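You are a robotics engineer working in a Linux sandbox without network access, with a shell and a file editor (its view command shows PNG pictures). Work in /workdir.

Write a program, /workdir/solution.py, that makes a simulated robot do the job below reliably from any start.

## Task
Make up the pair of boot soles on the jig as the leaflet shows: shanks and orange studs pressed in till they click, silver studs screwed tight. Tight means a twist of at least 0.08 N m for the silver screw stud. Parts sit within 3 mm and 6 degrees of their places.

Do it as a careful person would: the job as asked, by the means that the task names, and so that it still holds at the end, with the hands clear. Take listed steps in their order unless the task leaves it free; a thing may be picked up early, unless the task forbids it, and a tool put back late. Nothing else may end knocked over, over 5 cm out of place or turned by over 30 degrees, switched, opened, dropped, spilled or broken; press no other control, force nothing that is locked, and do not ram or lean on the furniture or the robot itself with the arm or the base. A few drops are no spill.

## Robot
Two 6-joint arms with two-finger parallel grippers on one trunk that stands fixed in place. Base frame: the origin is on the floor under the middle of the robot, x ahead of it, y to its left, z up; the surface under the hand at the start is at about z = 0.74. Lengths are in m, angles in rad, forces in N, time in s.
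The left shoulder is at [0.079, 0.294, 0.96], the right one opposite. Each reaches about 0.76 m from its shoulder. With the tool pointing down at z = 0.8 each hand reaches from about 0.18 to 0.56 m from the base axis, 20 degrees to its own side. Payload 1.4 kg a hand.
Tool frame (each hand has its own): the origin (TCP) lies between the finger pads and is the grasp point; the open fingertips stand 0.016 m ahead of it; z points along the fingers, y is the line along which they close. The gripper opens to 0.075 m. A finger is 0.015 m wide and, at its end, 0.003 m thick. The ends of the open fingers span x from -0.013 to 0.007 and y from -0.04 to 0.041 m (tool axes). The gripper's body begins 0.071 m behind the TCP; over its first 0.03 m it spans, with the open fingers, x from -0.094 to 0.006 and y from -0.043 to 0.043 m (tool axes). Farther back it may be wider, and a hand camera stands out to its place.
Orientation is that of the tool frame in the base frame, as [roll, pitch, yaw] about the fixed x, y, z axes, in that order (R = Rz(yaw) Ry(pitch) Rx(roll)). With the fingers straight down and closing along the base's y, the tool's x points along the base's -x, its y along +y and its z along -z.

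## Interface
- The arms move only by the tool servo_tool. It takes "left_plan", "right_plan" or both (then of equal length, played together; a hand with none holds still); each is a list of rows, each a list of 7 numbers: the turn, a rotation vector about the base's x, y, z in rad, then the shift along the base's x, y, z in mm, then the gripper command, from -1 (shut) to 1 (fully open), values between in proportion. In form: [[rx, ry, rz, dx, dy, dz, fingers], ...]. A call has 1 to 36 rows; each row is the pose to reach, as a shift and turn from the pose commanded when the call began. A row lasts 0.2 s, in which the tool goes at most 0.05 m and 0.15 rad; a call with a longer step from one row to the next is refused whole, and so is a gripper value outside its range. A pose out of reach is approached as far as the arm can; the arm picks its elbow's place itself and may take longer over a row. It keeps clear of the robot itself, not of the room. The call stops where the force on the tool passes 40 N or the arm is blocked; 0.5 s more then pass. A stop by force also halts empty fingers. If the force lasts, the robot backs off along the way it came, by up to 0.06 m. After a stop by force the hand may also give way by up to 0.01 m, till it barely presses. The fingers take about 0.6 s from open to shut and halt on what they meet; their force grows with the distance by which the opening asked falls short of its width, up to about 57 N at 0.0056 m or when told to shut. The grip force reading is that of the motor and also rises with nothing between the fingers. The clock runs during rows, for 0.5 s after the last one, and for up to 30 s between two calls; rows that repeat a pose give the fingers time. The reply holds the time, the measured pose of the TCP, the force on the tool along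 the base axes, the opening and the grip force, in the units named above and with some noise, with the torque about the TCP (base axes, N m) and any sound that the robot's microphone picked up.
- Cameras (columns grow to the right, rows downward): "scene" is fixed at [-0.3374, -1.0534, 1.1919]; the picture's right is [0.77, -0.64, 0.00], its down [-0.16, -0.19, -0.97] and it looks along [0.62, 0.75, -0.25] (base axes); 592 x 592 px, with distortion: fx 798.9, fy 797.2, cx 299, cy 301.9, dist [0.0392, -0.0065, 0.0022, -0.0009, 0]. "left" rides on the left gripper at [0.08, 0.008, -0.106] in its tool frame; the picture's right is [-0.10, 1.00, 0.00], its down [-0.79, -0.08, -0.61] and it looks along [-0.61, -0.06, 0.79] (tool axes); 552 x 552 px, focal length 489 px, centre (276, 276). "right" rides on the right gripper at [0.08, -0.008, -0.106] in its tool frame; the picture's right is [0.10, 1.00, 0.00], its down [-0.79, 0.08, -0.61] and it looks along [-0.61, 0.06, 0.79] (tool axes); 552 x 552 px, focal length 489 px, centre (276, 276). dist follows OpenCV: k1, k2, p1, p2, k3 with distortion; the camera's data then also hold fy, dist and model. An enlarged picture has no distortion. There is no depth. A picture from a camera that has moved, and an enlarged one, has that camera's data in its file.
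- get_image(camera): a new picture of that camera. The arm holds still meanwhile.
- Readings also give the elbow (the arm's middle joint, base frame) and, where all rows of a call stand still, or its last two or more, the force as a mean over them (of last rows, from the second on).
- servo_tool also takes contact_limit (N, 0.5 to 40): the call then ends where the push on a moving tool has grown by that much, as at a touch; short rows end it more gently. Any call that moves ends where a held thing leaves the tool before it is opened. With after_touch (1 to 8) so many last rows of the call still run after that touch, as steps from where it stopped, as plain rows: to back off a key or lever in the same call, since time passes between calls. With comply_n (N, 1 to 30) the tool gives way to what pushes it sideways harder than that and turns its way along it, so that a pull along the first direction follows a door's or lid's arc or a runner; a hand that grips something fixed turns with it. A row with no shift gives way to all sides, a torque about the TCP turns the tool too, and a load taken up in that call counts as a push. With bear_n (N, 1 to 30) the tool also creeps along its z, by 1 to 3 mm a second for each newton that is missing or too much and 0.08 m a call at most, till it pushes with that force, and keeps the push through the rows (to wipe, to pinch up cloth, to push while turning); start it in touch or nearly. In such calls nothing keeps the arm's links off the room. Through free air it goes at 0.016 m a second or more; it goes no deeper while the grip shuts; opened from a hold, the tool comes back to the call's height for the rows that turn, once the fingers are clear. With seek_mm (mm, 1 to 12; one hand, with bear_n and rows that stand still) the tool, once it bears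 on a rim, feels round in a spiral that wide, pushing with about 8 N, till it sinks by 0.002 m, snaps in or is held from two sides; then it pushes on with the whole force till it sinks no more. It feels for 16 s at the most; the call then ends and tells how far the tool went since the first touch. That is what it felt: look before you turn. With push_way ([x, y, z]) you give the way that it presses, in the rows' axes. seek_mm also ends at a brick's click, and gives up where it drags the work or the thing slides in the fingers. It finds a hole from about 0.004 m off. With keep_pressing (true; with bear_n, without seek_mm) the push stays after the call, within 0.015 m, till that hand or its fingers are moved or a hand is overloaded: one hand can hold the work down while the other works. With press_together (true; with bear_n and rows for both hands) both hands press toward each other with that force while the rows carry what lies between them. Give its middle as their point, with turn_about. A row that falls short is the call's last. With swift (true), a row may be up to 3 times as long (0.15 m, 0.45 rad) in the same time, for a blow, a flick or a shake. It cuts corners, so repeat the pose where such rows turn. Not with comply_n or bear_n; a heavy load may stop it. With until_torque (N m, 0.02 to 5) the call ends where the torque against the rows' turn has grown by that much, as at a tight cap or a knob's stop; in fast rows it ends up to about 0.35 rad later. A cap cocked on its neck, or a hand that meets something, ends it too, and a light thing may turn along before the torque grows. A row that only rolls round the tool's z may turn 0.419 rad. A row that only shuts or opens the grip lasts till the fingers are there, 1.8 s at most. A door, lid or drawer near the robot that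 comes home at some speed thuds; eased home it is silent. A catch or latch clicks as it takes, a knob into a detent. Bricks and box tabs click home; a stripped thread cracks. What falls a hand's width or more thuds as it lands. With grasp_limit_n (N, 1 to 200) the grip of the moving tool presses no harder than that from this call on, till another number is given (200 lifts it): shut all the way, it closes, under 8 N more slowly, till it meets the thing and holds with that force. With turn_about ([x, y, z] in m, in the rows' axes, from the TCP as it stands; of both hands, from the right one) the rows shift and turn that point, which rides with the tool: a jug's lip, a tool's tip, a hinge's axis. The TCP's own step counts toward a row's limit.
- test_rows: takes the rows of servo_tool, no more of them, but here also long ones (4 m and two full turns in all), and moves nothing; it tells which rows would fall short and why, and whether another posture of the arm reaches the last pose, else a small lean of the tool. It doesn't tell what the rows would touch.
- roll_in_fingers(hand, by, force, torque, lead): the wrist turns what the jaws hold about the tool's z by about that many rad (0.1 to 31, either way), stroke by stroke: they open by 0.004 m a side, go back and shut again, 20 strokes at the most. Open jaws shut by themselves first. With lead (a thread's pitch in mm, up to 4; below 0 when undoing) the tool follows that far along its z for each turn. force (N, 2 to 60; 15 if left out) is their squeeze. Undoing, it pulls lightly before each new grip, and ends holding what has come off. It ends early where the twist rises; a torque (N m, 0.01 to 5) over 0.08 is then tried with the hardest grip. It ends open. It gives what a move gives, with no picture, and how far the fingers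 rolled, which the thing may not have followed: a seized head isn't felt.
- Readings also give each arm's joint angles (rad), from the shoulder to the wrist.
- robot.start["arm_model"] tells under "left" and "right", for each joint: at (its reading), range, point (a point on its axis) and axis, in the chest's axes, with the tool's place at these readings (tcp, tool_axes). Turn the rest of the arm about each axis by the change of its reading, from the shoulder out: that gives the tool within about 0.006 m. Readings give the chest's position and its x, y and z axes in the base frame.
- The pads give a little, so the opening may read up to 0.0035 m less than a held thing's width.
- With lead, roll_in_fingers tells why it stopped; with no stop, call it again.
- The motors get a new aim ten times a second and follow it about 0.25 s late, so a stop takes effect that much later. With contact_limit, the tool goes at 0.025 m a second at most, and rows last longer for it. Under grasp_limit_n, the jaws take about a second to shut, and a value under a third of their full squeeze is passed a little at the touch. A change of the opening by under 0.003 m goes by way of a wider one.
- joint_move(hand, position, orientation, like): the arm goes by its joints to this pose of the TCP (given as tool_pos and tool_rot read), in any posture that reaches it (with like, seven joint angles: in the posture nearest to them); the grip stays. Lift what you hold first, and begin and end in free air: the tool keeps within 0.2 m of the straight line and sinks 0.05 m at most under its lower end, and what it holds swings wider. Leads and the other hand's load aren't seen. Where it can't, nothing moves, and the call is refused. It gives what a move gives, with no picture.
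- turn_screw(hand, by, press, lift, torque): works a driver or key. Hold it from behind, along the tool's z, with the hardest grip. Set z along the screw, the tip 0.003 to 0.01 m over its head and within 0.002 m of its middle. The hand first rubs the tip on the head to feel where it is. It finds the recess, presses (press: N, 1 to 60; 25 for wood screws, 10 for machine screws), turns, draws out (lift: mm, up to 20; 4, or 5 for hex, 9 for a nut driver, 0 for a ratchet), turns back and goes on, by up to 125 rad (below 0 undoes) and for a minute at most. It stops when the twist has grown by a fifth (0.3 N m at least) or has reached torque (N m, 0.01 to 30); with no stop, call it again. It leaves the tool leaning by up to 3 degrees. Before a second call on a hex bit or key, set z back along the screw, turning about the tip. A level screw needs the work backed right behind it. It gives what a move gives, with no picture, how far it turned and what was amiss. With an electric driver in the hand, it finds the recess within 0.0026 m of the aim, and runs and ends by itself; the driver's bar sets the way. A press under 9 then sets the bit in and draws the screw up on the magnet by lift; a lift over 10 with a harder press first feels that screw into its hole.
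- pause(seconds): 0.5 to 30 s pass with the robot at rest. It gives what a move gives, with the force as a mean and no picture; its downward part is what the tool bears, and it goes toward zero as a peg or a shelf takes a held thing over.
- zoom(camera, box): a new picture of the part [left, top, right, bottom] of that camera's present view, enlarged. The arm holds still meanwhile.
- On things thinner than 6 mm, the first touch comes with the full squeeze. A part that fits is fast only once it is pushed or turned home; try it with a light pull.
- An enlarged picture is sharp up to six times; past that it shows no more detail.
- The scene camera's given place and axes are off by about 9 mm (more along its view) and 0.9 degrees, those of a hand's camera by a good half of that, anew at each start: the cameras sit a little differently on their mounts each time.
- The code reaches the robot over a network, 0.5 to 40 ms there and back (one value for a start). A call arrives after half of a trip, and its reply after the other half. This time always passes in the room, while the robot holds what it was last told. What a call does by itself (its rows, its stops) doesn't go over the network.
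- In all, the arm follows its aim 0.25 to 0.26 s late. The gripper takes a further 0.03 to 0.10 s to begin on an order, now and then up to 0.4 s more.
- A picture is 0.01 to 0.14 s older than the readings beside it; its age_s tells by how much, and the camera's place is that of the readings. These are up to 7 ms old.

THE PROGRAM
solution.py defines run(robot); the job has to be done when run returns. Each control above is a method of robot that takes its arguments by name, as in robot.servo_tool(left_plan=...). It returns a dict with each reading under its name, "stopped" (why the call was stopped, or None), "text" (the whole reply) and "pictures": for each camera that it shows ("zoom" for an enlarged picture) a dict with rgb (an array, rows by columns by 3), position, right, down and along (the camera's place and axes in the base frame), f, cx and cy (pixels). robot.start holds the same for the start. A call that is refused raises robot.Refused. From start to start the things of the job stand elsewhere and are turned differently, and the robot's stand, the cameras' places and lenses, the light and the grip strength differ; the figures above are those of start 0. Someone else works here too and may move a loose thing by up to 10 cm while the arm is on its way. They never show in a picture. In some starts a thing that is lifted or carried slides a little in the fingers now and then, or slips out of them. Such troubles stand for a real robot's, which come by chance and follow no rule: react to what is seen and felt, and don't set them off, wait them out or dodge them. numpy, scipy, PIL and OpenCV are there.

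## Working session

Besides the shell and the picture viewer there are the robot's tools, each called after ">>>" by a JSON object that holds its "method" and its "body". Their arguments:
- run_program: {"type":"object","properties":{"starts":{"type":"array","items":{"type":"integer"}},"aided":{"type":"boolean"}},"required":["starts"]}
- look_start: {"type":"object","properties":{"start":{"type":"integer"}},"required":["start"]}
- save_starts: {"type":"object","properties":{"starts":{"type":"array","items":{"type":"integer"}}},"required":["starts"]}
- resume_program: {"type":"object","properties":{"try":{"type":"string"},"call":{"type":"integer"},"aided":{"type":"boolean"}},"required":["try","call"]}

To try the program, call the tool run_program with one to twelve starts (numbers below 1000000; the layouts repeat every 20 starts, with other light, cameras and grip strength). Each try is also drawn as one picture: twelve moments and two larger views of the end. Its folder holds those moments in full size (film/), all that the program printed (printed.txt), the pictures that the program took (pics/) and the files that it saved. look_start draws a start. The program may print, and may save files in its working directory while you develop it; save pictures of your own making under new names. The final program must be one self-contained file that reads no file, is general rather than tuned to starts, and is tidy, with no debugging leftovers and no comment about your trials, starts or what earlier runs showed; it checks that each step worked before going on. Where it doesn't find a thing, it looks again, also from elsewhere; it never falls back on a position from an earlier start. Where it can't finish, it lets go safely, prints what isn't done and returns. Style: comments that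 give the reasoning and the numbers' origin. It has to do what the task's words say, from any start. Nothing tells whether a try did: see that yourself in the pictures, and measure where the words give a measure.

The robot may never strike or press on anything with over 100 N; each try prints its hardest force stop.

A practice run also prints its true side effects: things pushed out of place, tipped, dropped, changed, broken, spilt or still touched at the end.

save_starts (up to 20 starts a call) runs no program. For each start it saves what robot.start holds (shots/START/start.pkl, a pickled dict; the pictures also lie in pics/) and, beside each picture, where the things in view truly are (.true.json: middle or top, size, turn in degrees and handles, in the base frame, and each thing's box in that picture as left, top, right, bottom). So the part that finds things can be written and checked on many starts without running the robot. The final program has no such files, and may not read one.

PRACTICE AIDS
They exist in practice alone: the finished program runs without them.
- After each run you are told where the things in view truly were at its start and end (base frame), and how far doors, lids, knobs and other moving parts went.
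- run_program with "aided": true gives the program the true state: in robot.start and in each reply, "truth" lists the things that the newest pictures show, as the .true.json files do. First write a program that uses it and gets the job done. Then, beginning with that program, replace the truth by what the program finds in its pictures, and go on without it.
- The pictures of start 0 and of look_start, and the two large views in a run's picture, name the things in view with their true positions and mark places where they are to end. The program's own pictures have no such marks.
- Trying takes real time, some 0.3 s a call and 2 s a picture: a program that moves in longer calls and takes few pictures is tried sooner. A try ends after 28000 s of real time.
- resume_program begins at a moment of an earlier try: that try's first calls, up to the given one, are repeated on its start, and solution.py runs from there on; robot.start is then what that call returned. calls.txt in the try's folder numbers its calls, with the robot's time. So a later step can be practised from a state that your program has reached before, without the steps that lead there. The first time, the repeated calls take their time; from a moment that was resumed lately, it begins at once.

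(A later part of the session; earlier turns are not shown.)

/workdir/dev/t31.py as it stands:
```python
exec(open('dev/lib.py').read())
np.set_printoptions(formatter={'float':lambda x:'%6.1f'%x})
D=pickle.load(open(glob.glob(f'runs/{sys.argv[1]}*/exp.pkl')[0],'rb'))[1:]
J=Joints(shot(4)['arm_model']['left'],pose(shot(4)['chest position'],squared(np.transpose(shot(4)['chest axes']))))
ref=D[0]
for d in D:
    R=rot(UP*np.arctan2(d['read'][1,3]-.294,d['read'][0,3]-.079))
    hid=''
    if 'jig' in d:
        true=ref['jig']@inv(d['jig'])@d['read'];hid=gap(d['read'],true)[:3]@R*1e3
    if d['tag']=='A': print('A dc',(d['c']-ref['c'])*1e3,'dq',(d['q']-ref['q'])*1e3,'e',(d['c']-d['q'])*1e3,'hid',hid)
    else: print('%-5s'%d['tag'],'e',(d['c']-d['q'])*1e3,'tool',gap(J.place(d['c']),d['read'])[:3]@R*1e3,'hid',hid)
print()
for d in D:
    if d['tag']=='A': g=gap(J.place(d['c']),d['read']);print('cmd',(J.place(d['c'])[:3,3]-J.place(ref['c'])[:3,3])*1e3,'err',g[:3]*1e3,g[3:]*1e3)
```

>>> {"method": "run_program", "body": {"starts": [4]}}

```text
start 4: the program ran to its end; ended at 111 s after 66 calls; force stops 0; side effects: none; picture: runs/022_start4/film.png
truly, at the start (base frame, m): left boot sole middle [0.567, 0.343, 0.757], turned -92.0 degrees; right boot sole middle [0.558, -0.436, 0.757], turned -88.0 degrees; yellow clamp bar middle [0.658, -0.318, 0.758], turned -90.0 degrees; black shank middle [0.607, 0.215, 0.754], turned 0.0 degrees; orange stud middle [0.512, 0.19, 0.756], turned -90.0 degrees; orange stud middle [0.512, 0.24, 0.756], turned -90.0 degrees; orange stud middle [0.557, 0.19, 0.756], turned -90.0 degrees; orange stud middle [0.557, 0.24, 0.756], turned -90.0 degrees; silver screw stud middle [0.467, 0.19, 0.757], turned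 -90.0 degrees; silver screw stud middle [0.467, 0.24, 0.757], turned -90.0 degrees; black shank middle [0.598, -0.308, 0.754], turned 0.0 degrees; orange stud middle [0.503, -0.283, 0.756], turned -90.0 degrees; orange stud middle [0.503, -0.333, 0.756], turned -90.0 degrees; orange stud middle [0.548, -0.283, 0.756], turned -90.0 degrees; orange stud middle [0.548, -0.333, 0.756], turned -90.0 degrees; silver screw stud middle [0.458, -0.284, 0.757], turned -90.0 degrees
truly, at the end (base frame, m): left boot sole middle [0.567, 0.343, 0.757], turned -92.0 degrees; right boot sole middle [0.558, -0.436, 0.757], turned -88.0 degrees; yellow clamp bar middle [0.658, -0.318, 0.758], turned -90.0 degrees; black shank middle [0.607, 0.215, 0.754], turned 0.0 degrees; orange stud middle [0.512, 0.19, 0.756], turned -90.0 degrees; orange stud middle [0.512, 0.24, 0.756], turned -90.0 degrees; orange stud middle [0.557, 0.19, 0.756], turned -90.0 degrees; orange stud middle [0.557, 0.24, 0.756], turned -90.0 degrees; silver screw stud middle [0.467, 0.19, 0.757], turned -90.0 degrees; silver screw stud middle [0.467, 0.24, 0.757], turned -90.0 degrees; black shank middle [0.598, -0.308, 0.754], turned 0.0 degrees; orange stud middle [0.503, -0.283, 0.756], turned -90.0 degrees; orange stud middle [0.503, -0.333, 0.756], turned -90.0 degrees; orange stud middle [0.548, -0.283, 0.756], turned -90.0 degrees; orange stud middle [0.548, -0.333, 0.756], turned -90.0 degrees; silver screw stud middle [0.458, -0.284, 0.757], turned -90.0 degrees
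```

```bash
cd /workdir && python3 dev/t31.py 022 | cut -c1-100
```

```text
go    e [   5.4    4.9   -4.0   -5.1    7.2    7.5] tool [  -1.9    2.0    0.9] hid 
one   e [   5.5    4.8   -3.0   -6.1    7.2    7.6] tool [  -1.8    2.0    1.1] hid 
one   e [   5.5    4.8   -3.0   -6.1    7.2    7.6] tool [  -1.8    2.0    1.1] hid 
one   e [   5.5    4.8   -3.0   -6.1    7.2    7.6] tool [  -1.8    2.0    1.1] hid 
one   e [   5.3    4.6   -2.7   -6.2    7.1    7.4] tool [  -1.8    1.9    1.1] hid 
one   e [   5.3    4.6   -2.7   -6.2    7.1    7.4] tool [  -1.8    1.9    1.1] hid 
one   e [   5.3    4.6   -2.7   -6.2    7.1    7.4] tool [  -1.8    1.9    1.1] hid 
pause e [   5.3    4.6   -2.7   -6.2    7.1    7.4] tool [  -1.8    1.9    1.1] hid 
pause e [   5.2    4.1   -1.6   -6.7    7.1    7.3] tool [  -1.6    1.9    1.1] hid 
pause e [   5.2    4.1   -1.6   -6.7    7.1    7.3] tool [  -1.6    1.9    1.1] hid 
pause e [   5.2    4.1   -1.6   -6.7    7.1    7.3] tool [  -1.6    1.9    1.1] hid 
four  e [   5.2    4.1   -1.6   -6.7    7.1    7.3] tool [  -1.6    1.9    1.1] hid 
four  e [   4.7    5.7   -5.0   -3.1    6.2    7.2] tool [  -1.6    1.8    1.1] hid 
four  e [   4.8    5.3   -4.3   -3.4    6.3    7.3] tool [  -1.5    1.8    1.1] hid 
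four  e [   4.8    5.3   -4.3   -3.4    6.3    7.3] tool [  -1.5    1.8    1.1] hid 
slow  e [   4.8    6.2   -2.0   -6.0    8.1    7.3] tool [  -1.3    1.4    2.1] hid 
slow  e [   3.7    9.2   -1.7   -4.3    7.2    5.2] tool [  -0.3    0.9    3.8] hid 
slow  e [   2.7    9.4   -4.1   -4.2    7.4    4.1] tool [  -1.0    0.4    3.2] hid 
slow  e [   2.9    4.5    1.5   -9.2    7.0    3.6] tool [  -1.2    0.5    2.1] hid 
slow  e [   3.0    5.7    0.1   -9.0    7.0    3.6] tool [  -1.4    0.6    2.3] hid 
slow  e [   2.5    6.6    0.5  -11.7    6.0    4.8] tool [  -1.8    0.5    2.7] hid 
fast  e [   1.8    3.8    5.9  -11.3    5.8    2.8] tool [  -0.4    0.1    3.0] hid 
fast  e [   2.4    4.5   -1.1   -4.5    6.9    5.2] tool [  -0.9    0.3    1.6] hid 
fast  e [   2.4    7.0    1.1  -12.1    4.9    3.0] tool [  -1.6    0.6    3.1] hid 
fast  e [   2.4    7.8    1.2   -8.4    5.4    3.7] tool [  -0.6    0.5    3.7] hid 
fast  e [   3.0    7.2   -1.2   -5.5    5.7    4.2] tool [  -0.7    0.8    2.9] hid 
fast  e [   2.5    7.6   -2.2   -4.8    5.4    3.7] tool [  -0.8    0.5    2.8] hid 
mid   e [   2.5    4.7    1.5   -9.5    6.8    3.2] tool [  -1.2    0.3    2.2] hid 
mid   e [   2.3    3.1    0.6   -8.4    5.9    4.6] tool [  -1.4    0.4    1.2] hid 
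mid   e [   2.4    9.3   -3.2   -7.5    6.1    3.4] tool [  -1.5    0.4    3.2] hid 
mid   e [   2.5    3.9    5.4  -10.6    6.5    4.4] tool [  -0.4    0.4    2.9] hid 
mid   e [   2.4    6.5    1.8   -9.8    6.1    3.4] tool [  -0.9    0.4    3.2] hid 
mid   e [   3.2    5.2   -3.0   -7.7    6.6    5.3] tool [  -2.1    0.8    1.2] hid 
go    e [   2.8    8.9   -2.1   -9.9    8.2    5.5] tool [  -1.3    0.6    3.1] hid 
one   e [   2.8    8.9   -2.1   -9.9    8.2    5.5] tool [  -1.3    0.6    3.1] hid 
one   e [   2.8    8.9   -2.1   -9.9    8.2    5.5] tool [  -1.3    0.6    3.1] hid 
one   e [   2.6    8.7   -1.8  -10.1    8.1    5.4] tool [  -1.3    0.5    3.1] hid 
one   e [   2.6    8.7   -1.8  -10.1    8.1    5.4] tool [  -1.3    0.5    3.1] hid 
one   e [   2.6    8.7   -1.8  -10.1    8.1    5.4] tool [  -1.3    0.5    3.1] hid 
one   e [   2.6    8.7   -1.8  -10.1    8.1    5.4] tool [  -1.3    0.5    3.1] hid 
pause e [   2.4    8.5   -1.4  -10.3    8.0    5.3] tool [  -1.3    0.4    3.1] hid 
pause e [   2.4    8.5   -1.4  -10.3    8.0    5.3] tool [  -1.3    0.4    3.1] hid 
pause e [   2.4    8.5   -1.4  -10.3    8.0    5.3] tool [  -1.3    0.4    3.1] hid 
pause e [   2.3    8.3   -1.1  -10.5    7.9    5.1] tool [  -1.3    0.3    3.1] hid 
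four  e [   2.3    7.9   -0.2  -10.9    7.9    5.2] tool [  -1.2    0.4    3.1] hid 
four  e [   2.3    7.9   -0.2  -10.9    7.9    5.2] tool [  -1.2    0.4    3.1] hid 
four  e [   2.1    7.6    0.0  -10.8    7.8    5.0] tool [  -1.1    0.3    3.0] hid 
four  e [   2.1    7.6    0.0  -10.8    7.8    5.0] tool [  -1.1    0.3    3.0] hid 
slow  e [   2.9    9.6   -9.2   -1.6    7.8    6.1] tool [  -1.5    0.8    2.0] hid 
slow  e [   3.5   10.0   -6.1   -7.0    8.7    6.1] tool [  -1.7    1.1    2.7] hid 
slow  e [   2.4    8.7   -2.9   -7.0    7.5    5.7] tool [  -1.0    0.5    3.1] hid 
slow  e [   3.0    6.3   -0.4   -9.0    8.3    5.7] tool [  -1.1    0.7    2.3] hid 
slow  e [   2.9    9.1   -4.3   -4.5    9.5    6.4] tool [  -0.8    0.5    3.1] hid 
slow  e [   3.0    7.7   -3.6   -7.2    8.3    5.7] tool [  -1.4    0.7    2.2] hid 
fast  e [   2.5   10.8   -7.5   -3.4    7.9    4.5] tool [  -1.2    0.5    3.1] hid 
fast  e [   2.1   11.3   -4.6   -4.9    7.2    4.7] tool [  -0.6    0.3    4.3] hid 
fast  e [   2.7    5.0    3.3   -8.3    8.0    4.7] tool [  -0.1    0.5    3.0] hid 
fast  e [   3.1    9.0   -3.0   -6.4    6.4    4.9] tool [  -0.9    1.1    3.3] hid 
fast  e [   3.3    7.4    5.0  -10.4    8.0    5.6] tool [   0.3    0.9    4.8] hid 
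fast  e [   1.9    9.0   -1.2   -9.2    6.5    4.5] tool [  -0.9    0.3    3.6] hid 
mid   e [   2.2    4.1   -2.5   -7.3    6.4    4.5] tool [  -1.6    0.5    0.5] hid 
mid   e [   2.0    7.5   -5.2   -6.1    5.8    4.8] tool [  -1.6    0.5    1.7] hid 
mid   e [   3.4    8.0   -9.9   -1.7    6.7    5.9] tool [  -2.0    1.3    0.8] hid 
mid   e [   2.0    8.0   -4.8   -6.9    5.8    4.8] tool [  -1.6    0.5    2.0] hid 
mid   e [   1.8   11.2   -8.8   -4.2    5.1    5.1] tool [  -1.7    0.5    2.8] hid 
mid   e [   1.8    5.8   -1.8   -7.8    5.7    4.7] tool [  -1.3    0.4    1.7] hid 
```

```bash
cd /workdir; ls; wc -l src/*.py dev/harness.py dev/full.py; cat build.sh; cat src/a_geom.py src/b_parts.py
```

```text
__pycache__
build.sh
dev
mont.py
pics
runs
shots
show.py
sl.sh
solution.py
src
src_v1
src_v2
start0
  117 src/a_geom.py
   74 src/b_parts.py
  400 src/c_vision.py
   47 src/d_joints.py
  190 src/e_arm.py
  331 src/f_work.py
   84 dev/harness.py
   22 dev/full.py
 1265 total
#!/bin/bash
# usage: build.sh [suffix files]
cd /workdir; cat src/[a-y]_*.py "$@" > solution.py; python3 -m py_compile solution.py; wc -l solution.py
import cv2
import numpy as np
from scipy.optimize import least_squares
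from scipy.spatial.transform import Rotation

MM = 1e-3
DEG = np.pi / 180
UP = np.array([0.0, 0.0, 1.0])
inv = np.linalg.inv
norm = np.linalg.norm


class Trouble(Exception):
    """A step that did not work; the message says what was seen or felt."""


# ---------------------------------------------------------------- geometry

def rot(v):
    """Rotation matrix of a rotation vector."""
    a = norm(v)
    if a < 1e-12:
        return np.eye(3)
    x, y, z = np.asarray(v) / a
    k = np.array([[0, -z, y], [z, 0, -x], [-y, x, 0]])
    return np.eye(3) + np.sin(a) * k + (1 - np.cos(a)) * k @ k


def rotvec(R):
    return Rotation.from_matrix(R).as_rotvec()


def squared(R):
    """The rotation nearest to a matrix of rounded numbers."""
    u, _, vt = np.linalg.svd(R)
    return u @ vt


def pose(p=(0, 0, 0), R=None):
    T = np.eye(4)
    T[:3, 3] = p
    if R is not None:
        T[:3, :3] = R
    return T


def flat(x, y, z, yaw=0.0):
    """Pose of a thing that lies level."""
    return pose([x, y, z], rot(UP * yaw))


def at(T, P):
    return np.asarray(P) @ T[:3, :3].T + T[:3, 3]


def raised(T, dz):
    return pose(UP * dz) @ T


def about(point, turn):
    """The motion that turns by a rotation vector about a point."""
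    R = rot(turn)
    return pose(point - R @ point, R)


def gap(A, B):
    """The shift and the turn, in base axes, that lead from pose A to pose B."""
    return np.r_[B[:3, 3] - A[:3, 3], rotvec(B[:3, :3] @ A[:3, :3].T)]


def nudged(T, step):
    return pose(T[:3, 3] + step[:3], rot(step[3:]) @ T[:3, :3])


def yaw_of(T):
    return np.arctan2(T[1, 0], T[0, 0])


def heading_of(tool):
    """Where the fingers point, seen from above: square to the line along which they close."""
    return np.arctan2(-tool[0, 1], tool[1, 1])


def lean_of(T):
    return np.arccos(np.clip(T[2, 2], -1, 1))


def wrap(a, period=2 * np.pi):
    return (a + period / 2) % period - period / 2


def circle(r, z=0.0, n=32, centre=(0, 0)):
    """Points round a level circle, anticlockwise from above."""
    a = np.arange(n) * 2 * np.pi / n
    return np.c_[centre[0] + r * np.cos(a), centre[1] + r * np.sin(a), np.full(n, z)]


def along(corners, step, closed=True):
    """Evenly spread points on a polyline, with the line's direction at each."""
    ends = np.roll(corners, -1, 0) if closed else corners[1:]
    d = ends - corners[:len(ends)]
    length = norm(d, axis=1)
    run = np.r_[0, np.cumsum(length)]
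    s = np.arange(step / 2, run[-1], step)
    i = np.searchsorted(run, s) - 1
    return corners[i] + d[i] * ((s - run[i]) / length[i])[:, None], d[i] / length[i, None]


def hand_pose(point, heading, tilt, roll=0.0, held=(0, 0, 0)):
    """Tool pose that brings the tool point `held` to `point`.

    The fingers point down and lean by `tilt` toward `heading`, and close level, across the
    heading. `roll` leans them to the left of the heading."""
    R = rot(UP * heading) @ rot([roll, 0, 0]) @ rot([0, -tilt, 0]) @ np.diag([-1.0, 1, -1])
    return pose(point - R @ np.asarray(held, float), R)


# ---------------------------------------------------------------- the parts
# Sizes were measured in enlarged pictures. A sole's frame has its origin on the top face, at
# the hole for the heel pin, and x toward the toe. The right sole is given; the left mirrors it.

TABLE_Z = 0.7395
BOARD_Z = TABLE_Z + 13 * MM
JIG_Z = TABLE_Z + 12 * MM
SOLE_THICK = 9 * MM
SOLE_X = [-71, -65, -59, -52.5, -46, -27, -18, -1, 9, 27, 36, 46, 56, 66, 76, 85, 95, 104, 114,
          130, 139, 151, 161, 169, 176, 183]
SOLE_INNER = [11.7, 23.1, 28.2, 31.5, 32, 32, 31, 27.4, 25.5, 22.2, 21.2, 21.5, 24.6, 29, 33.3,
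              38.4, 43, 44, 43.8, 43.1, 42, 38.8, 35.2, 30.8, 25.3, 15.4]
SOLE_OUTER = [-11.7, -23.1, -28.2, -31.5, -32, -32, -31, -28.4, -28, -28.4, -28.8, -29.7, -32.4,
              -35.7, -38.5, -41.4, -43.5, -43.9, -43.1, -40.3, -37.7, -32, -25.9, -19.4, -11.6, 1.6]
PIN_HOLES = [(0, 0), (125, 2)]
SHANK_HOLES = [(30, -3), (70, -3)]
ORANGE_HOLES = [(148, 24), (148, -17), (102, 29), (102, -29)]
SILVER_HOLES = [(-43, 19), (-43, -19)]
RING_RADIUS = 9 * MM
HEEL_PIN, TOE_PIN = 24 * MM, 12 * MM        # heights over the jig
PIN_Y = 54 * MM                             # the heel pins stand this far to each side of the jig's middle
PLATE = np.array([[-75, -114.5, 0], [186, -114.5, 0], [186, 114.5, 0], [-75, 114.5, 0]]) * MM      # the jig's top
SIDES = {"left": 1, "right": -1}
MIDDLE = np.array([50, 0, 0]) * MM          # of a sole, and of the jig, in their own frames
BENCH = ((0.25, 0.8), (-0.65, 0.65))        # the part of the bench that the arms can reach


def on_sole(side, xy):
    """Points of the right sole, in mm, in the frame of this side's sole."""
    xy = np.array(xy, float)
    return np.concatenate([xy * [MM, -SIDES[side] * MM], np.zeros(xy.shape[:-1] + (1,))], -1)


def sole_outline(side):
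    """Anticlockwise from above."""
    xy = np.r_[np.c_[SOLE_X, SOLE_OUTER], np.c_[SOLE_X, SOLE_INNER][::-1]]
    return on_sole(side, xy if side == "right" else xy[::-1])


def sole_seat(side):
    """A seated sole in the jig's frame, whose origin is on its top, between the heel pins."""
    return pose([0, SIDES[side] * PIN_Y, SOLE_THICK])


def lathe(profile):
    return np.vstack([circle(r * MM, z * MM) for r, z in profile])


def slab(length, width, height):
    """Corners of a block with rounded ends and a bevelled top: long along x, its underside at z = 0."""
    def ring(radius, z):
        arc = circle(radius, n=24) @ rot(UP * np.pi / 24).T
        return arc + np.sign(arc) * [length / 2 - 4.5, width / 2 - 4.5, 0] + UP * z
    return np.vstack([ring(4.5, 0), ring(4.5, height - 0.6), ring(3.9, height)]) * MM


# Convex bodies, each with its origin in the middle of the face that it rests on.
ORANGE_BODY = lathe([(7.5, 0), (7.3, 7), (5.2, 13), (4.6, 13.5)])
HEXAGON, HEXAGON_HEIGHT = circle(8.66 * MM, n=6), 9 * MM
SILVER_CONE = lathe([(7, 9), (5.1, 15.4), (4.5, 16)])
SILVER_BODY = np.vstack([HEXAGON, HEXAGON + UP * HEXAGON_HEIGHT, SILVER_CONE])
SHANK_BODY = slab(56, 13.4, 8.6)
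BAR_BODY = slab(132, 18, 10)
PEG = lathe([(2.8, 0), (2.8, -5.7), (1.5, -7)])
PEG_LENGTH = 7 * MM

# A finger's outline as its camera sees it, in tool axes with y counted from the pad: the outer
# edge from root to tip, the tip, and the pad's slanted back edge.
FINGER = np.array([[8.0, 19.2, -40], [7.7, 7.5, -10.9], [7.5, 2.6, 17.2], [6.6, 0, 16],
                   [-6.9, 0.2, 16], [-53, 2.3, -40]]) * MM
CORNER = np.array([7, 0, 16]) * MM          # the fingertips' lowest point when the tool leans forward
FULL_OPENING = 0.075
```

```bash
cd /workdir; cat src/c_vision.py
```

```text
# ---------------------------------------------------------------- pictures

class View:
    """One picture, the camera's pose as the arm believes it, and what hides the scene in it."""

    def __init__(self, picture, camera):
        self.picture, self.rgb = picture, np.asarray(picture["rgb"])
        self.f = picture["f"]
        self.centre = np.array([picture["cx"], picture["cy"]], float)
        self.camera = camera
        self.hidden = np.zeros(self.rgb.shape[:2], np.uint8)
        self.channels = {}

    def channel(self, name):
        """Ratios of colours, as logarithms: they change little with the light."""
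        if name not in self.channels:
            colour = np.log(self.rgb.astype(np.float32) + 12)
            r, g, b = colour.transpose(2, 0, 1)
            self.channels[name] = np.ascontiguousarray({
                "blue": b - r, "orange": r - g, "yellow": g - b, "grey": b - g, "red": r, "deep": b,
                "dark": -np.maximum(r, b), "ink": -(r + g + b) / 3, "colour": colour}[name])
        return self.channels[name]

    def project(self, T, P):
        Q = at(inv(self.camera) @ T, P)
        return Q[..., :2] / np.maximum(Q[..., 2:], 5 * MM) * self.f + self.centre

    def sample(self, image, uv, outside=np.nan):
        m = (uv - 0.5).astype(np.float32).reshape(len(uv), -1, 2)
        values = cv2.remap(image, m, None, cv2.INTER_LINEAR, borderValue=(outside,) * 3)
        return values.reshape(uv.shape[:-1] + image.shape[2:])

    def sees(self, uv):
        return self.sample(self.hidden, uv, 255) == 0

    def hide(self, T, P, convex=True, margin=3):
        """Marks the pixels that a body covers."""
        uv = np.round(self.project(T, P)).astype(np.int32)
        uv = cv2.convexHull(uv) if convex else uv
        cv2.fillPoly(self.hidden, [uv], 255)
        cv2.polylines(self.hidden, [uv], True, 255, 2 * margin + 1)

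    def ground(self, uv, z):
        """Where a pixel's ray meets the level z."""
        ray = self.camera[:3, :3] @ np.r_[(np.asarray(uv) - self.centre) / self.f, 1]
        return self.camera[:3, 3] + ray * (z - self.camera[2, 3]) / min(ray[2], -1e-3)

    def plan(self, image, z, area, cell):
        """An image laid out on the level z as seen from above; nan where it is not seen."""
        x, y = np.meshgrid(np.arange(*area[0], cell), np.arange(*area[1], cell))
        uv = self.project(np.eye(4), np.stack([x, y, np.full(x.shape, z)], -1))
        return np.where(self.sees(uv), self.sample(image, uv), np.nan)


class Marks:
    """Points on a thing's contours, with the contour's direction D at each.

    Kind "edge": the channel is higher on the left of D, seen from the camera; kind "line": it is
    higher on a stripe `width` wide; kind "step": the colour changes in any way. Less contrast than `least` does not count."""

    def __init__(self, P, D, channel, kind, least, width=0.0):
        self.P, self.D, self.channel, self.kind, self.least, self.width = P, D, channel, kind, least, width

    def placed(self, T):
        return Marks(at(T, self.P), self.D @ T[:3, :3].T, self.channel, self.kind, self.least, self.width)

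    def only(self, keep):
        return Marks(self.P[keep], self.D[keep], self.channel, self.kind, self.least, self.width)

    def beside(self, view, T, body):
        """Those marks that lie outside a convex body's silhouette."""
        hull = cv2.convexHull(view.project(T, body).astype(np.float32))
        return self.only(np.array([cv2.pointPolygonTest(hull, (float(u), float(v)), True) < -1
                                   for u, v in view.project(T, self.P)], bool))

    def lay(self, view, T):
        """The points in sight, their pixels, and the contour's outward normals there."""
        uv = view.project(T, self.P)
        t = view.project(T, self.P + self.D * 0.1 * MM) - uv
        n = np.c_[-t[:, 1], t[:, 0]] / np.maximum(norm(t, axis=1), 1e-9)[:, None]
        ok = view.sees(uv) if len(uv) else np.zeros(0, bool)
        return self.P[ok], uv[ok], n[ok]

    def contrast(self, view, uv, n, blur):
        """How well the picture shows this kind of contour at these pixels."""
        key = (self.channel, blur)
        if key not in view.channels:
            view.channels[key] = cv2.GaussianBlur(view.channel(self.channel), (0, 0), blur)
        image = view.channels[key]
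        gap = 2.5 * blur + self.width * view.f / 0.4 if self.kind == "line" else 1.5 * blur
        inner, outer = view.sample(image, uv - gap * n), view.sample(image, uv + gap * n)
        c = inner - outer
        if self.kind == "line":
            c = view.sample(image, uv) - (inner + outer) / 2 - abs(c) / 4
        elif self.kind == "step":
            c = norm(c, axis=-1)
        return np.nan_to_num(c) / self.least * view.sees(uv)

    def trace(self, view, uv, n, reach):
        """Along each normal, the offset in pixels of the best contour, and whether there is one."""
        s = np.arange(-reach - 0.5, reach + 0.6, 0.5)
        c = self.contrast(view, uv[:, None] + n[:, None] * s[:, None], n[:, None], 0.8)
        peak = (c[:, 1:-1] >= c[:, :-2]) & (c[:, 1:-1] > c[:, 2:])
        i = 1 + np.argmax(peak * c[:, 1:-1] * (1 - 0.5 * (s[1:-1] / reach) ** 2), 1)
        rows = np.arange(len(c))
        a, b, d = c[rows, i - 1], c[rows, i], c[rows, i + 1]
        offset = s[i] + 0.25 * (a - d) / np.minimum(a - 2 * b + d, -1e-6)
        return offset, (b > 1) & peak[rows, i - 1]


class Fit:
    """A thing's pose from its contours in a view, held near a guess.

    `marks(view, T)` lists the contours; `slack` is how far the guess may be off, as three shifts
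    along and three turns about the thing's own axes through `pivot`. Afterwards T is the pose and
    share the part of the contour in sight that was met.

    Blur makes every edge show up to a pixel inside or outside its place. On a part 60 pixels wide
    that would pass for 4 mm of depth, so each kind of edge has its swell as a further unknown."""

    def __init__(self, view, marks, guess, slack, pivot=(0, 0, 0), search=14):
        self.view, self.marks, self.guess, self.pivot = view, marks, guess, np.asarray(pivot, float)
        swells = [0.7 if m.kind == "edge" else 0.3 if m.kind == "step" else 0.05 for m in marks(view, guess)]
        self.slack = np.r_[slack, swells]
        self.x = np.zeros(len(self.slack))
        self.share, self.count, self.doubt = 0.0, 0, self.slack
        if search > 4:
            self.slide(search)
        for reach in [r for r in (16, 11, 7) if r < search * 0.6] + [5, 3.5, 2.5, 2]:
            self.refine(reach)
        self.T = self.moved(self.x)

    def moved(self, x):
        return self.guess @ pose(x[:3]) @ about(self.pivot, x[3:6])

    def laid(self):
        """For each kind of contour in sight: it, its points, their pixels and normals, and its number."""
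        T = self.moved(self.x)
        found = [(m, *m.lay(self.view, T)) for m in self.marks(self.view, T)]
        return [(*f, np.full(len(f[1]), k)) for k, f in enumerate(found) if len(f[1])]

    def slide(self, search):
        """Slides the whole pattern over the picture first, so that no contour takes its neighbour's place."""
        laid = self.laid()
        if not laid:
            return
        step = max(1.0, search / 12)
        g = np.arange(-12, 13) * step
        shifts = np.stack(np.meshgrid(g, g), -1).reshape(-1, 2)
        score = sum(np.clip(m.contrast(self.view, uv[:, None] + shifts, n[:, None], step), 0, 2).sum(0)
                    for m, _, uv, n, _ in laid)
        best = shifts[np.argmax(score * (1 - 0.15 * (norm(shifts, axis=1) / search) ** 2))]
        P, uv, n, kind = (np.concatenate([f[k] for f in laid]) for k in (1, 2, 3, 4))
        self.solve(P, uv + best, n, kind, 3 * step)

    def refine(self, reach):
        laid = self.laid()
        if not laid:
            return
        traced = [m.trace(self.view, uv, n, reach) for m, _, uv, n, _ in laid]
        P, uv, n, kind = (np.concatenate([f[k] for f in laid]) for k in (1, 2, 3, 4))
        offset, ok = (np.concatenate([t[k] for t in traced]) for k in (0, 1))
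        miss = self.solve(P[ok], (uv + n * offset[:, None])[ok], n[ok], kind[ok], reach / 3.5)
        self.count = int((abs(miss) < 1.2).sum())
        self.share = self.count / len(P)

    def solve(self, P, uv, n, kind, scale):
        """Gauss-Newton steps in which a point counts the less the farther it is off."""
        def misses(x):
            return ((self.view.project(self.moved(x), P) - uv) * n).sum(1) + x[6:][kind]
        for _ in range(5):
            r = misses(self.x)
            J = np.c_[np.stack([(misses(self.x + d) - r) / 1e-6 for d in np.eye(6, len(self.x)) * 1e-6], 1),
                      np.eye(len(self.x) - 6)[kind]]
            w = 1 / (1 + (r / scale) ** 2) / (2 * scale) ** 2
            H = J.T @ (J * w[:, None]) + np.diag(self.slack ** -2.0)
            self.x = self.x - np.linalg.solve(H, J.T @ (w * r) + self.x / self.slack ** 2)
        self.doubt = np.sqrt(np.diag(inv(H)))
        return misses(self.x)


def slack(shift, lift, lean, turn):
    """Room for a fit: level and upright shifts in mm, lean and turn in degrees."""
    return [shift * MM, shift * MM, lift * MM, lean * DEG, lean * DEG, turn * DEG]


def rim(view, T, body, channel, least, kind="edge", step=2.5):
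    """Marks on the silhouette of a convex body, `step` pixels apart."""
    uv = view.project(T, body).astype(np.float32)
    order = cv2.convexHull(uv, clockwise=True, returnPoints=False)[:, 0]
    run = np.r_[0, np.cumsum(norm(np.roll(uv[order], -1, 0) - uv[order], axis=1))]
    s = np.arange(step / 2, run[-1], max(step, run[-1] / 250))
    i = np.searchsorted(run, s) - 1
    a, d = body[order[i]], body[np.roll(order, -1)[i]] - body[order[i]]
    return Marks(a + d * ((s - run[i]) / np.diff(run)[i])[:, None], d / norm(d, axis=1)[:, None],
                 channel, kind, least)


def rounds(centres, radius, step):
    parts = [along(circle(radius, c[2], 96, c), step) for c in centres]
    return np.vstack([p[0] for p in parts]), np.vstack([p[1] for p in parts])


def sole_marks(side):
    """The painted rings, the holes' mouths and the top face's edge."""
    studs = on_sole(side, ORANGE_HOLES + SILVER_HOLES)
    rings = Marks(*rounds(studs, RING_RADIUS, 1.5 * MM), "red", "line", 0.1, 1 * MM)
    mouths = [rounds(on_sole(side, PIN_HOLES), 3.9 * MM, 1.5 * MM), rounds(studs, 3.1 * MM, 1.5 * MM),
              rounds(on_sole(side, SHANK_HOLES), 2.8 * MM, 1.5 * MM)]
    holes = Marks(np.vstack([m[0] for m in mouths]), -np.vstack([m[1] for m in mouths]), "deep", "edge", 0.2)
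    P, D = along(sole_outline(side), 3 * MM)

    def marks(view, T):
        # Where the side wall shows, the edge is a step to darker blue; elsewhere to another colour.
        wall = (np.cross(D, UP) * (at(inv(T), view.camera[:3, 3]) - P)).sum(1) > 0
        return [rings, holes, Marks(P[wall], D[wall], "deep", "edge", 0.12),
                Marks(P[~wall], D[~wall], "blue", "edge", 0.25)]
    return marks


def silver_marks(view, T):
    """The steel mirrors what is round it, so any change of colour counts: on the hexagon's
    edges that face the camera, and on the cone's outline."""
    eye = at(inv(T), view.camera[:3, 3])
    P, D = along(HEXAGON, 0.8 * MM)
    foot = Marks(P, D, "colour", "step", 0.12)
    facing = (np.cross(D, UP) * (eye - P)).sum(1) > 0
    shoulder = foot.placed(pose(UP * HEXAGON_HEIGHT))
    return [foot.only(facing), shoulder.only(facing), shoulder.only(~facing).beside(view, T, SILVER_CONE),
            rim(view, T, SILVER_CONE, "colour", 0.12, "step")]


def pegged_marks(body, channel, least, pegs=()):
    """The outline of a body and of the pegs that show under it."""
    def marks(view, T):
        found = [rim(view, T, body, channel, least)]
        for x in pegs:
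            peg = PEG + [x, 0, 0]
            found[0] = found[0].beside(view, T, peg)
            found.append(rim(view, T, peg, channel, least).beside(view, T, body))
        return found
    return marks


def bar_marks(view, T):
    P, D = rounds([(x, 0, BAR_BODY[:, 2].max()) for x in (-PIN_Y, PIN_Y)], 3.9 * MM, 1 * MM)
    return [rim(view, T, BAR_BODY, "yellow", 0.15), Marks(P, -D, "red", "edge", 0.15)]


def print_marks(side):
    """The outline of a sole, printed on the jig."""
    return Marks(*along(sole_outline(side), 3 * MM), "ink", "line", 0.025, 0.5 * MM).placed(
        pose([0, SIDES[side] * PIN_Y, 0]))


def sight_jig(view):
    """First the grey plate, which faces the robot give or take; then its edges; then the print."""
    T = find_shape(view, view.channel("grey") > -0.22, PLATE, JIG_Z, np.arange(-40, 41, 4) * DEG)
    edges = Marks(*along(PLATE, 4 * MM), "grey", "edge", 0.08)
    T = Fit(view, lambda *_: [edges], T, slack(15, 12, 4, 4), MIDDLE, 36).T
    prints = [print_marks(side) for side in SIDES]
    fit = Fit(view, lambda *_: prints, T, slack(8, 8, 3, 3), MIDDLE, 24)
    return fit if good(fit, 200, 0.7) else None


def finger_points(opening, sign):
    return (FINGER + [0, opening / 2, 0]) * [1, sign, 1]


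def finger_marks(opening):
    parts = []
    for sign in (1, -1):
        F = finger_points(opening, sign)
        for a, b, n in zip(F, F[1:], (14, 14, 4, 8, 16)):
            t = np.linspace(0.3, 0.6, n) if n == 4 else np.linspace(0.1, 0.85, n)
            parts.append((a + t[:, None] * (b - a), np.tile(sign * (b - a) / norm(b - a), (n, 1))))
    return Marks(np.vstack([p[0] for p in parts]), np.vstack([p[1] for p in parts]), "dark", "edge", 0.15)


def hide_gripper(view, T, opening, margin=3):
    for sign in (1, -1):
        F = finger_points(opening, sign)
        root = np.array([[8 * MM, sign * (opening / 2 + 30 * MM), -66 * MM], [8 * MM, sign * opening / 2, -66 * MM],
                         [-75 * MM, sign * (opening / 2 + 2 * MM), -66 * MM]])
        pad = F[3] - UP * 27 * MM
        view.hide(T, np.vstack([F[1:5], pad, F[4] + (F[5] - F[4]) * 0.48]), margin=margin)
        view.hide(T, np.vstack([F[:2], pad, F[4] + (F[5] - F[4]) * 0.48, root]), margin=margin)
    view.hide(T, np.array([[x, y, z] for x, z in ((6, -54), (20, -85)) for y in (-90, 90)]) * MM)


def find_shape(view, mask, outline, z, yaws):
    """The pose at which a level outline best covers a colour mask and leaves its surroundings free."""
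    cell, size, found = 2 * MM, 100, []
    plan = np.nan_to_num(view.plan(mask.astype(np.float32) * 2 - 1, z, BENCH, cell)).astype(np.float32)
    for yaw in yaws:
        corners = np.round(((outline - MIDDLE) @ rot(UP * yaw).T)[:, :2] / cell + size).astype(np.int32)
        pattern = np.zeros((2 * size + 1,) * 2, np.float32)
        cv2.polylines(pattern, [corners], True, -0.7, 9)
        cv2.fillPoly(pattern, [corners], 1)
        _, score, _, (i, j) = cv2.minMaxLoc(cv2.filter2D(plan, -1, pattern, borderType=cv2.BORDER_CONSTANT))
        found.append((score, BENCH[0][0] + i * cell, BENCH[1][0] + j * cell, z, yaw))
    return flat(*max(found)[1:]) @ pose(-MIDDLE)


def find_bodies(view, mask, body, z, yaws=(0.0,)):
    """Poses, on the level z, at which a convex body's silhouette covers a blob of the mask."""
    mask = cv2.morphologyEx((mask & (view.hidden == 0)).astype(np.uint8), cv2.MORPH_OPEN, np.ones((3, 3)))
    count, labels, stats, centres = cv2.connectedComponentsWithStats(mask)
    found = []
    for k in np.flatnonzero(stats[1:, cv2.CC_STAT_AREA] > 60) + 1:
        x, y, _ = view.ground(centres[k] + 0.5, z + body[:, 2].max() / 2)
        blob, best = labels == k, (0, None)
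        for yaw in yaws:
            drawn = np.zeros_like(mask)
            uv = view.project(flat(x, y, z, yaw), body) - 0.5
            cv2.fillPoly(drawn, [cv2.convexHull(np.round(uv).astype(np.int32))], 1)
            drawn = (drawn > 0) & (view.hidden == 0)
            best = max(best, ((drawn & blob).sum() / (drawn | blob).sum(), flat(x, y, z, yaw)), key=lambda b: b[0])
        if best[0] > 0.5:
            found.append(best[1])
    return found


def good(fit, count, share=0.6):
    return fit.count >= count and fit.share >= share


class Part:
    """A kind of loose part: its shape and looks, and how the fingers may take it.

    It is gripped across its x axis, at `waist`, where it is `width` wide, and looks the same again
    after a turn by `period`. `pins` lists where it meets what it is put on, as (point, height over
    its seat at which they meet). A part that stands free may be gripped askew by one of `skews`,
    since the closing fingers turn it; one that stands in holes by fingers that lean by `rolls`."""

    waist, middle = np.eye(4), np.zeros(3)
    skews = rolls = (0,)
    least_tilt = 25
    pegged = True

    def __init__(self, name, body, width, period, mask, marks, carried=None, **more):
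        self.name, self.body, self.width, self.period = name, body, width * MM, period * DEG
        self.mask, self.marks, self.carried = mask, marks, carried or marks
        self.pins = [(np.zeros(3), PEG_LENGTH)]
        self.entered = 2 * MM
        self.__dict__.update(more)

    def hide(self, view, T):
        view.hide(T, self.body)

    def find(self, view):
        guesses = find_bodies(view, self.mask(view), self.body, BOARD_Z, np.arange(0, self.period, 6 * DEG))
        fits = [Fit(view, self.marks, T, slack(4, 0.5, 0.1, 5), search=8) for T in guesses]
        return [fit.T for fit in fits if good(fit, 20, 0.5)]


class Sole(Part):
    """Gripped at its waist, whose sides are parallel but run 3 degrees askew."""

    def __init__(self, side):
        self.outline, self.side = sole_outline(side), side
        super().__init__(
            side + " sole", np.vstack([self.outline, self.outline - UP * SOLE_THICK]), 51, 360,
            lambda view: view.channel("blue") > 0.35, sole_marks(side), middle=MIDDLE, skews=(0, 10, 20),
            waist=pose(on_sole(side, (34, -3.8)) - UP * SOLE_THICK, rot(UP * SIDES[side] * 3 * DEG)),
            pins=list(zip(on_sole(side, PIN_HOLES), (HEEL_PIN, TOE_PIN))), least_tilt=28, pegged=False, entered=3 * MM)

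    def hide(self, view, T):
        for z in (0, -SOLE_THICK / 2, -SOLE_THICK):
            view.hide(T, self.outline + UP * z, convex=False)

    def sight(self, view):
        T = find_shape(view, self.mask(view), self.outline, BOARD_Z + SOLE_THICK, np.arange(-90, 90, 4) * DEG)
        fit = Fit(view, self.marks, T, slack(15, 12, 4, 4), MIDDLE, 28)
        return fit if good(fit, 300, 0.7) else None

    def find(self, view):
        fit = self.sight(view)
        return [fit.T] if fit else []


def above_ground(view, channel):
    """A channel less its middle value in the picture, which is the wood's."""
    return view.channel(channel) - np.median(view.channel(channel)[view.hidden == 0])


# The masks' limits lie about halfway between the wood and the part.
SOLES = {side: Sole(side) for side in SIDES}
BAR = Part("clamp bar", BAR_BODY, 18, 180, lambda v: (v.channel("yellow") > 0.75) & (v.channel("orange") < 0.5),
           bar_marks, skews=range(0, 55, 3), pegged=False, entered=3 * MM,
           pins=[(np.array([x, 0, 0]), HEEL_PIN - SOLE_THICK) for x in (-PIN_Y, PIN_Y)])
SHANK = Part("shank", SHANK_BODY, 13.4, 180, lambda v: above_ground(v, "dark") > 0.7,
             pegged_marks(SHANK_BODY, "dark", 0.2), pegged_marks(SHANK_BODY, "dark", 0.2, (-20 * MM, 20 * MM)),
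             rolls=range(0, 18, 2), pins=[(np.array([x * MM, 0, 0]), PEG_LENGTH) for x in (-20, 20)])
ORANGE = Part("orange stud", ORANGE_BODY, 15, 6, lambda v: v.channel("orange") > 0.55,
              pegged_marks(ORANGE_BODY, "orange", 0.12), pegged_marks(ORANGE_BODY, "orange", 0.12, (0,)))
# The TCP lies 44 mm beside the wrist's axis and 185 mm below its middle. Leaning by 13 degrees
# puts the wrist right over the stud, so that it does the screwing nearly alone.
SILVER = Part("silver stud", SILVER_BODY, 15, 60,
              lambda v: (above_ground(v, "grey") > 0.07) & (above_ground(v, "dark") < 0.9), silver_marks, least_tilt=13, entered=0.6 * MM)
```

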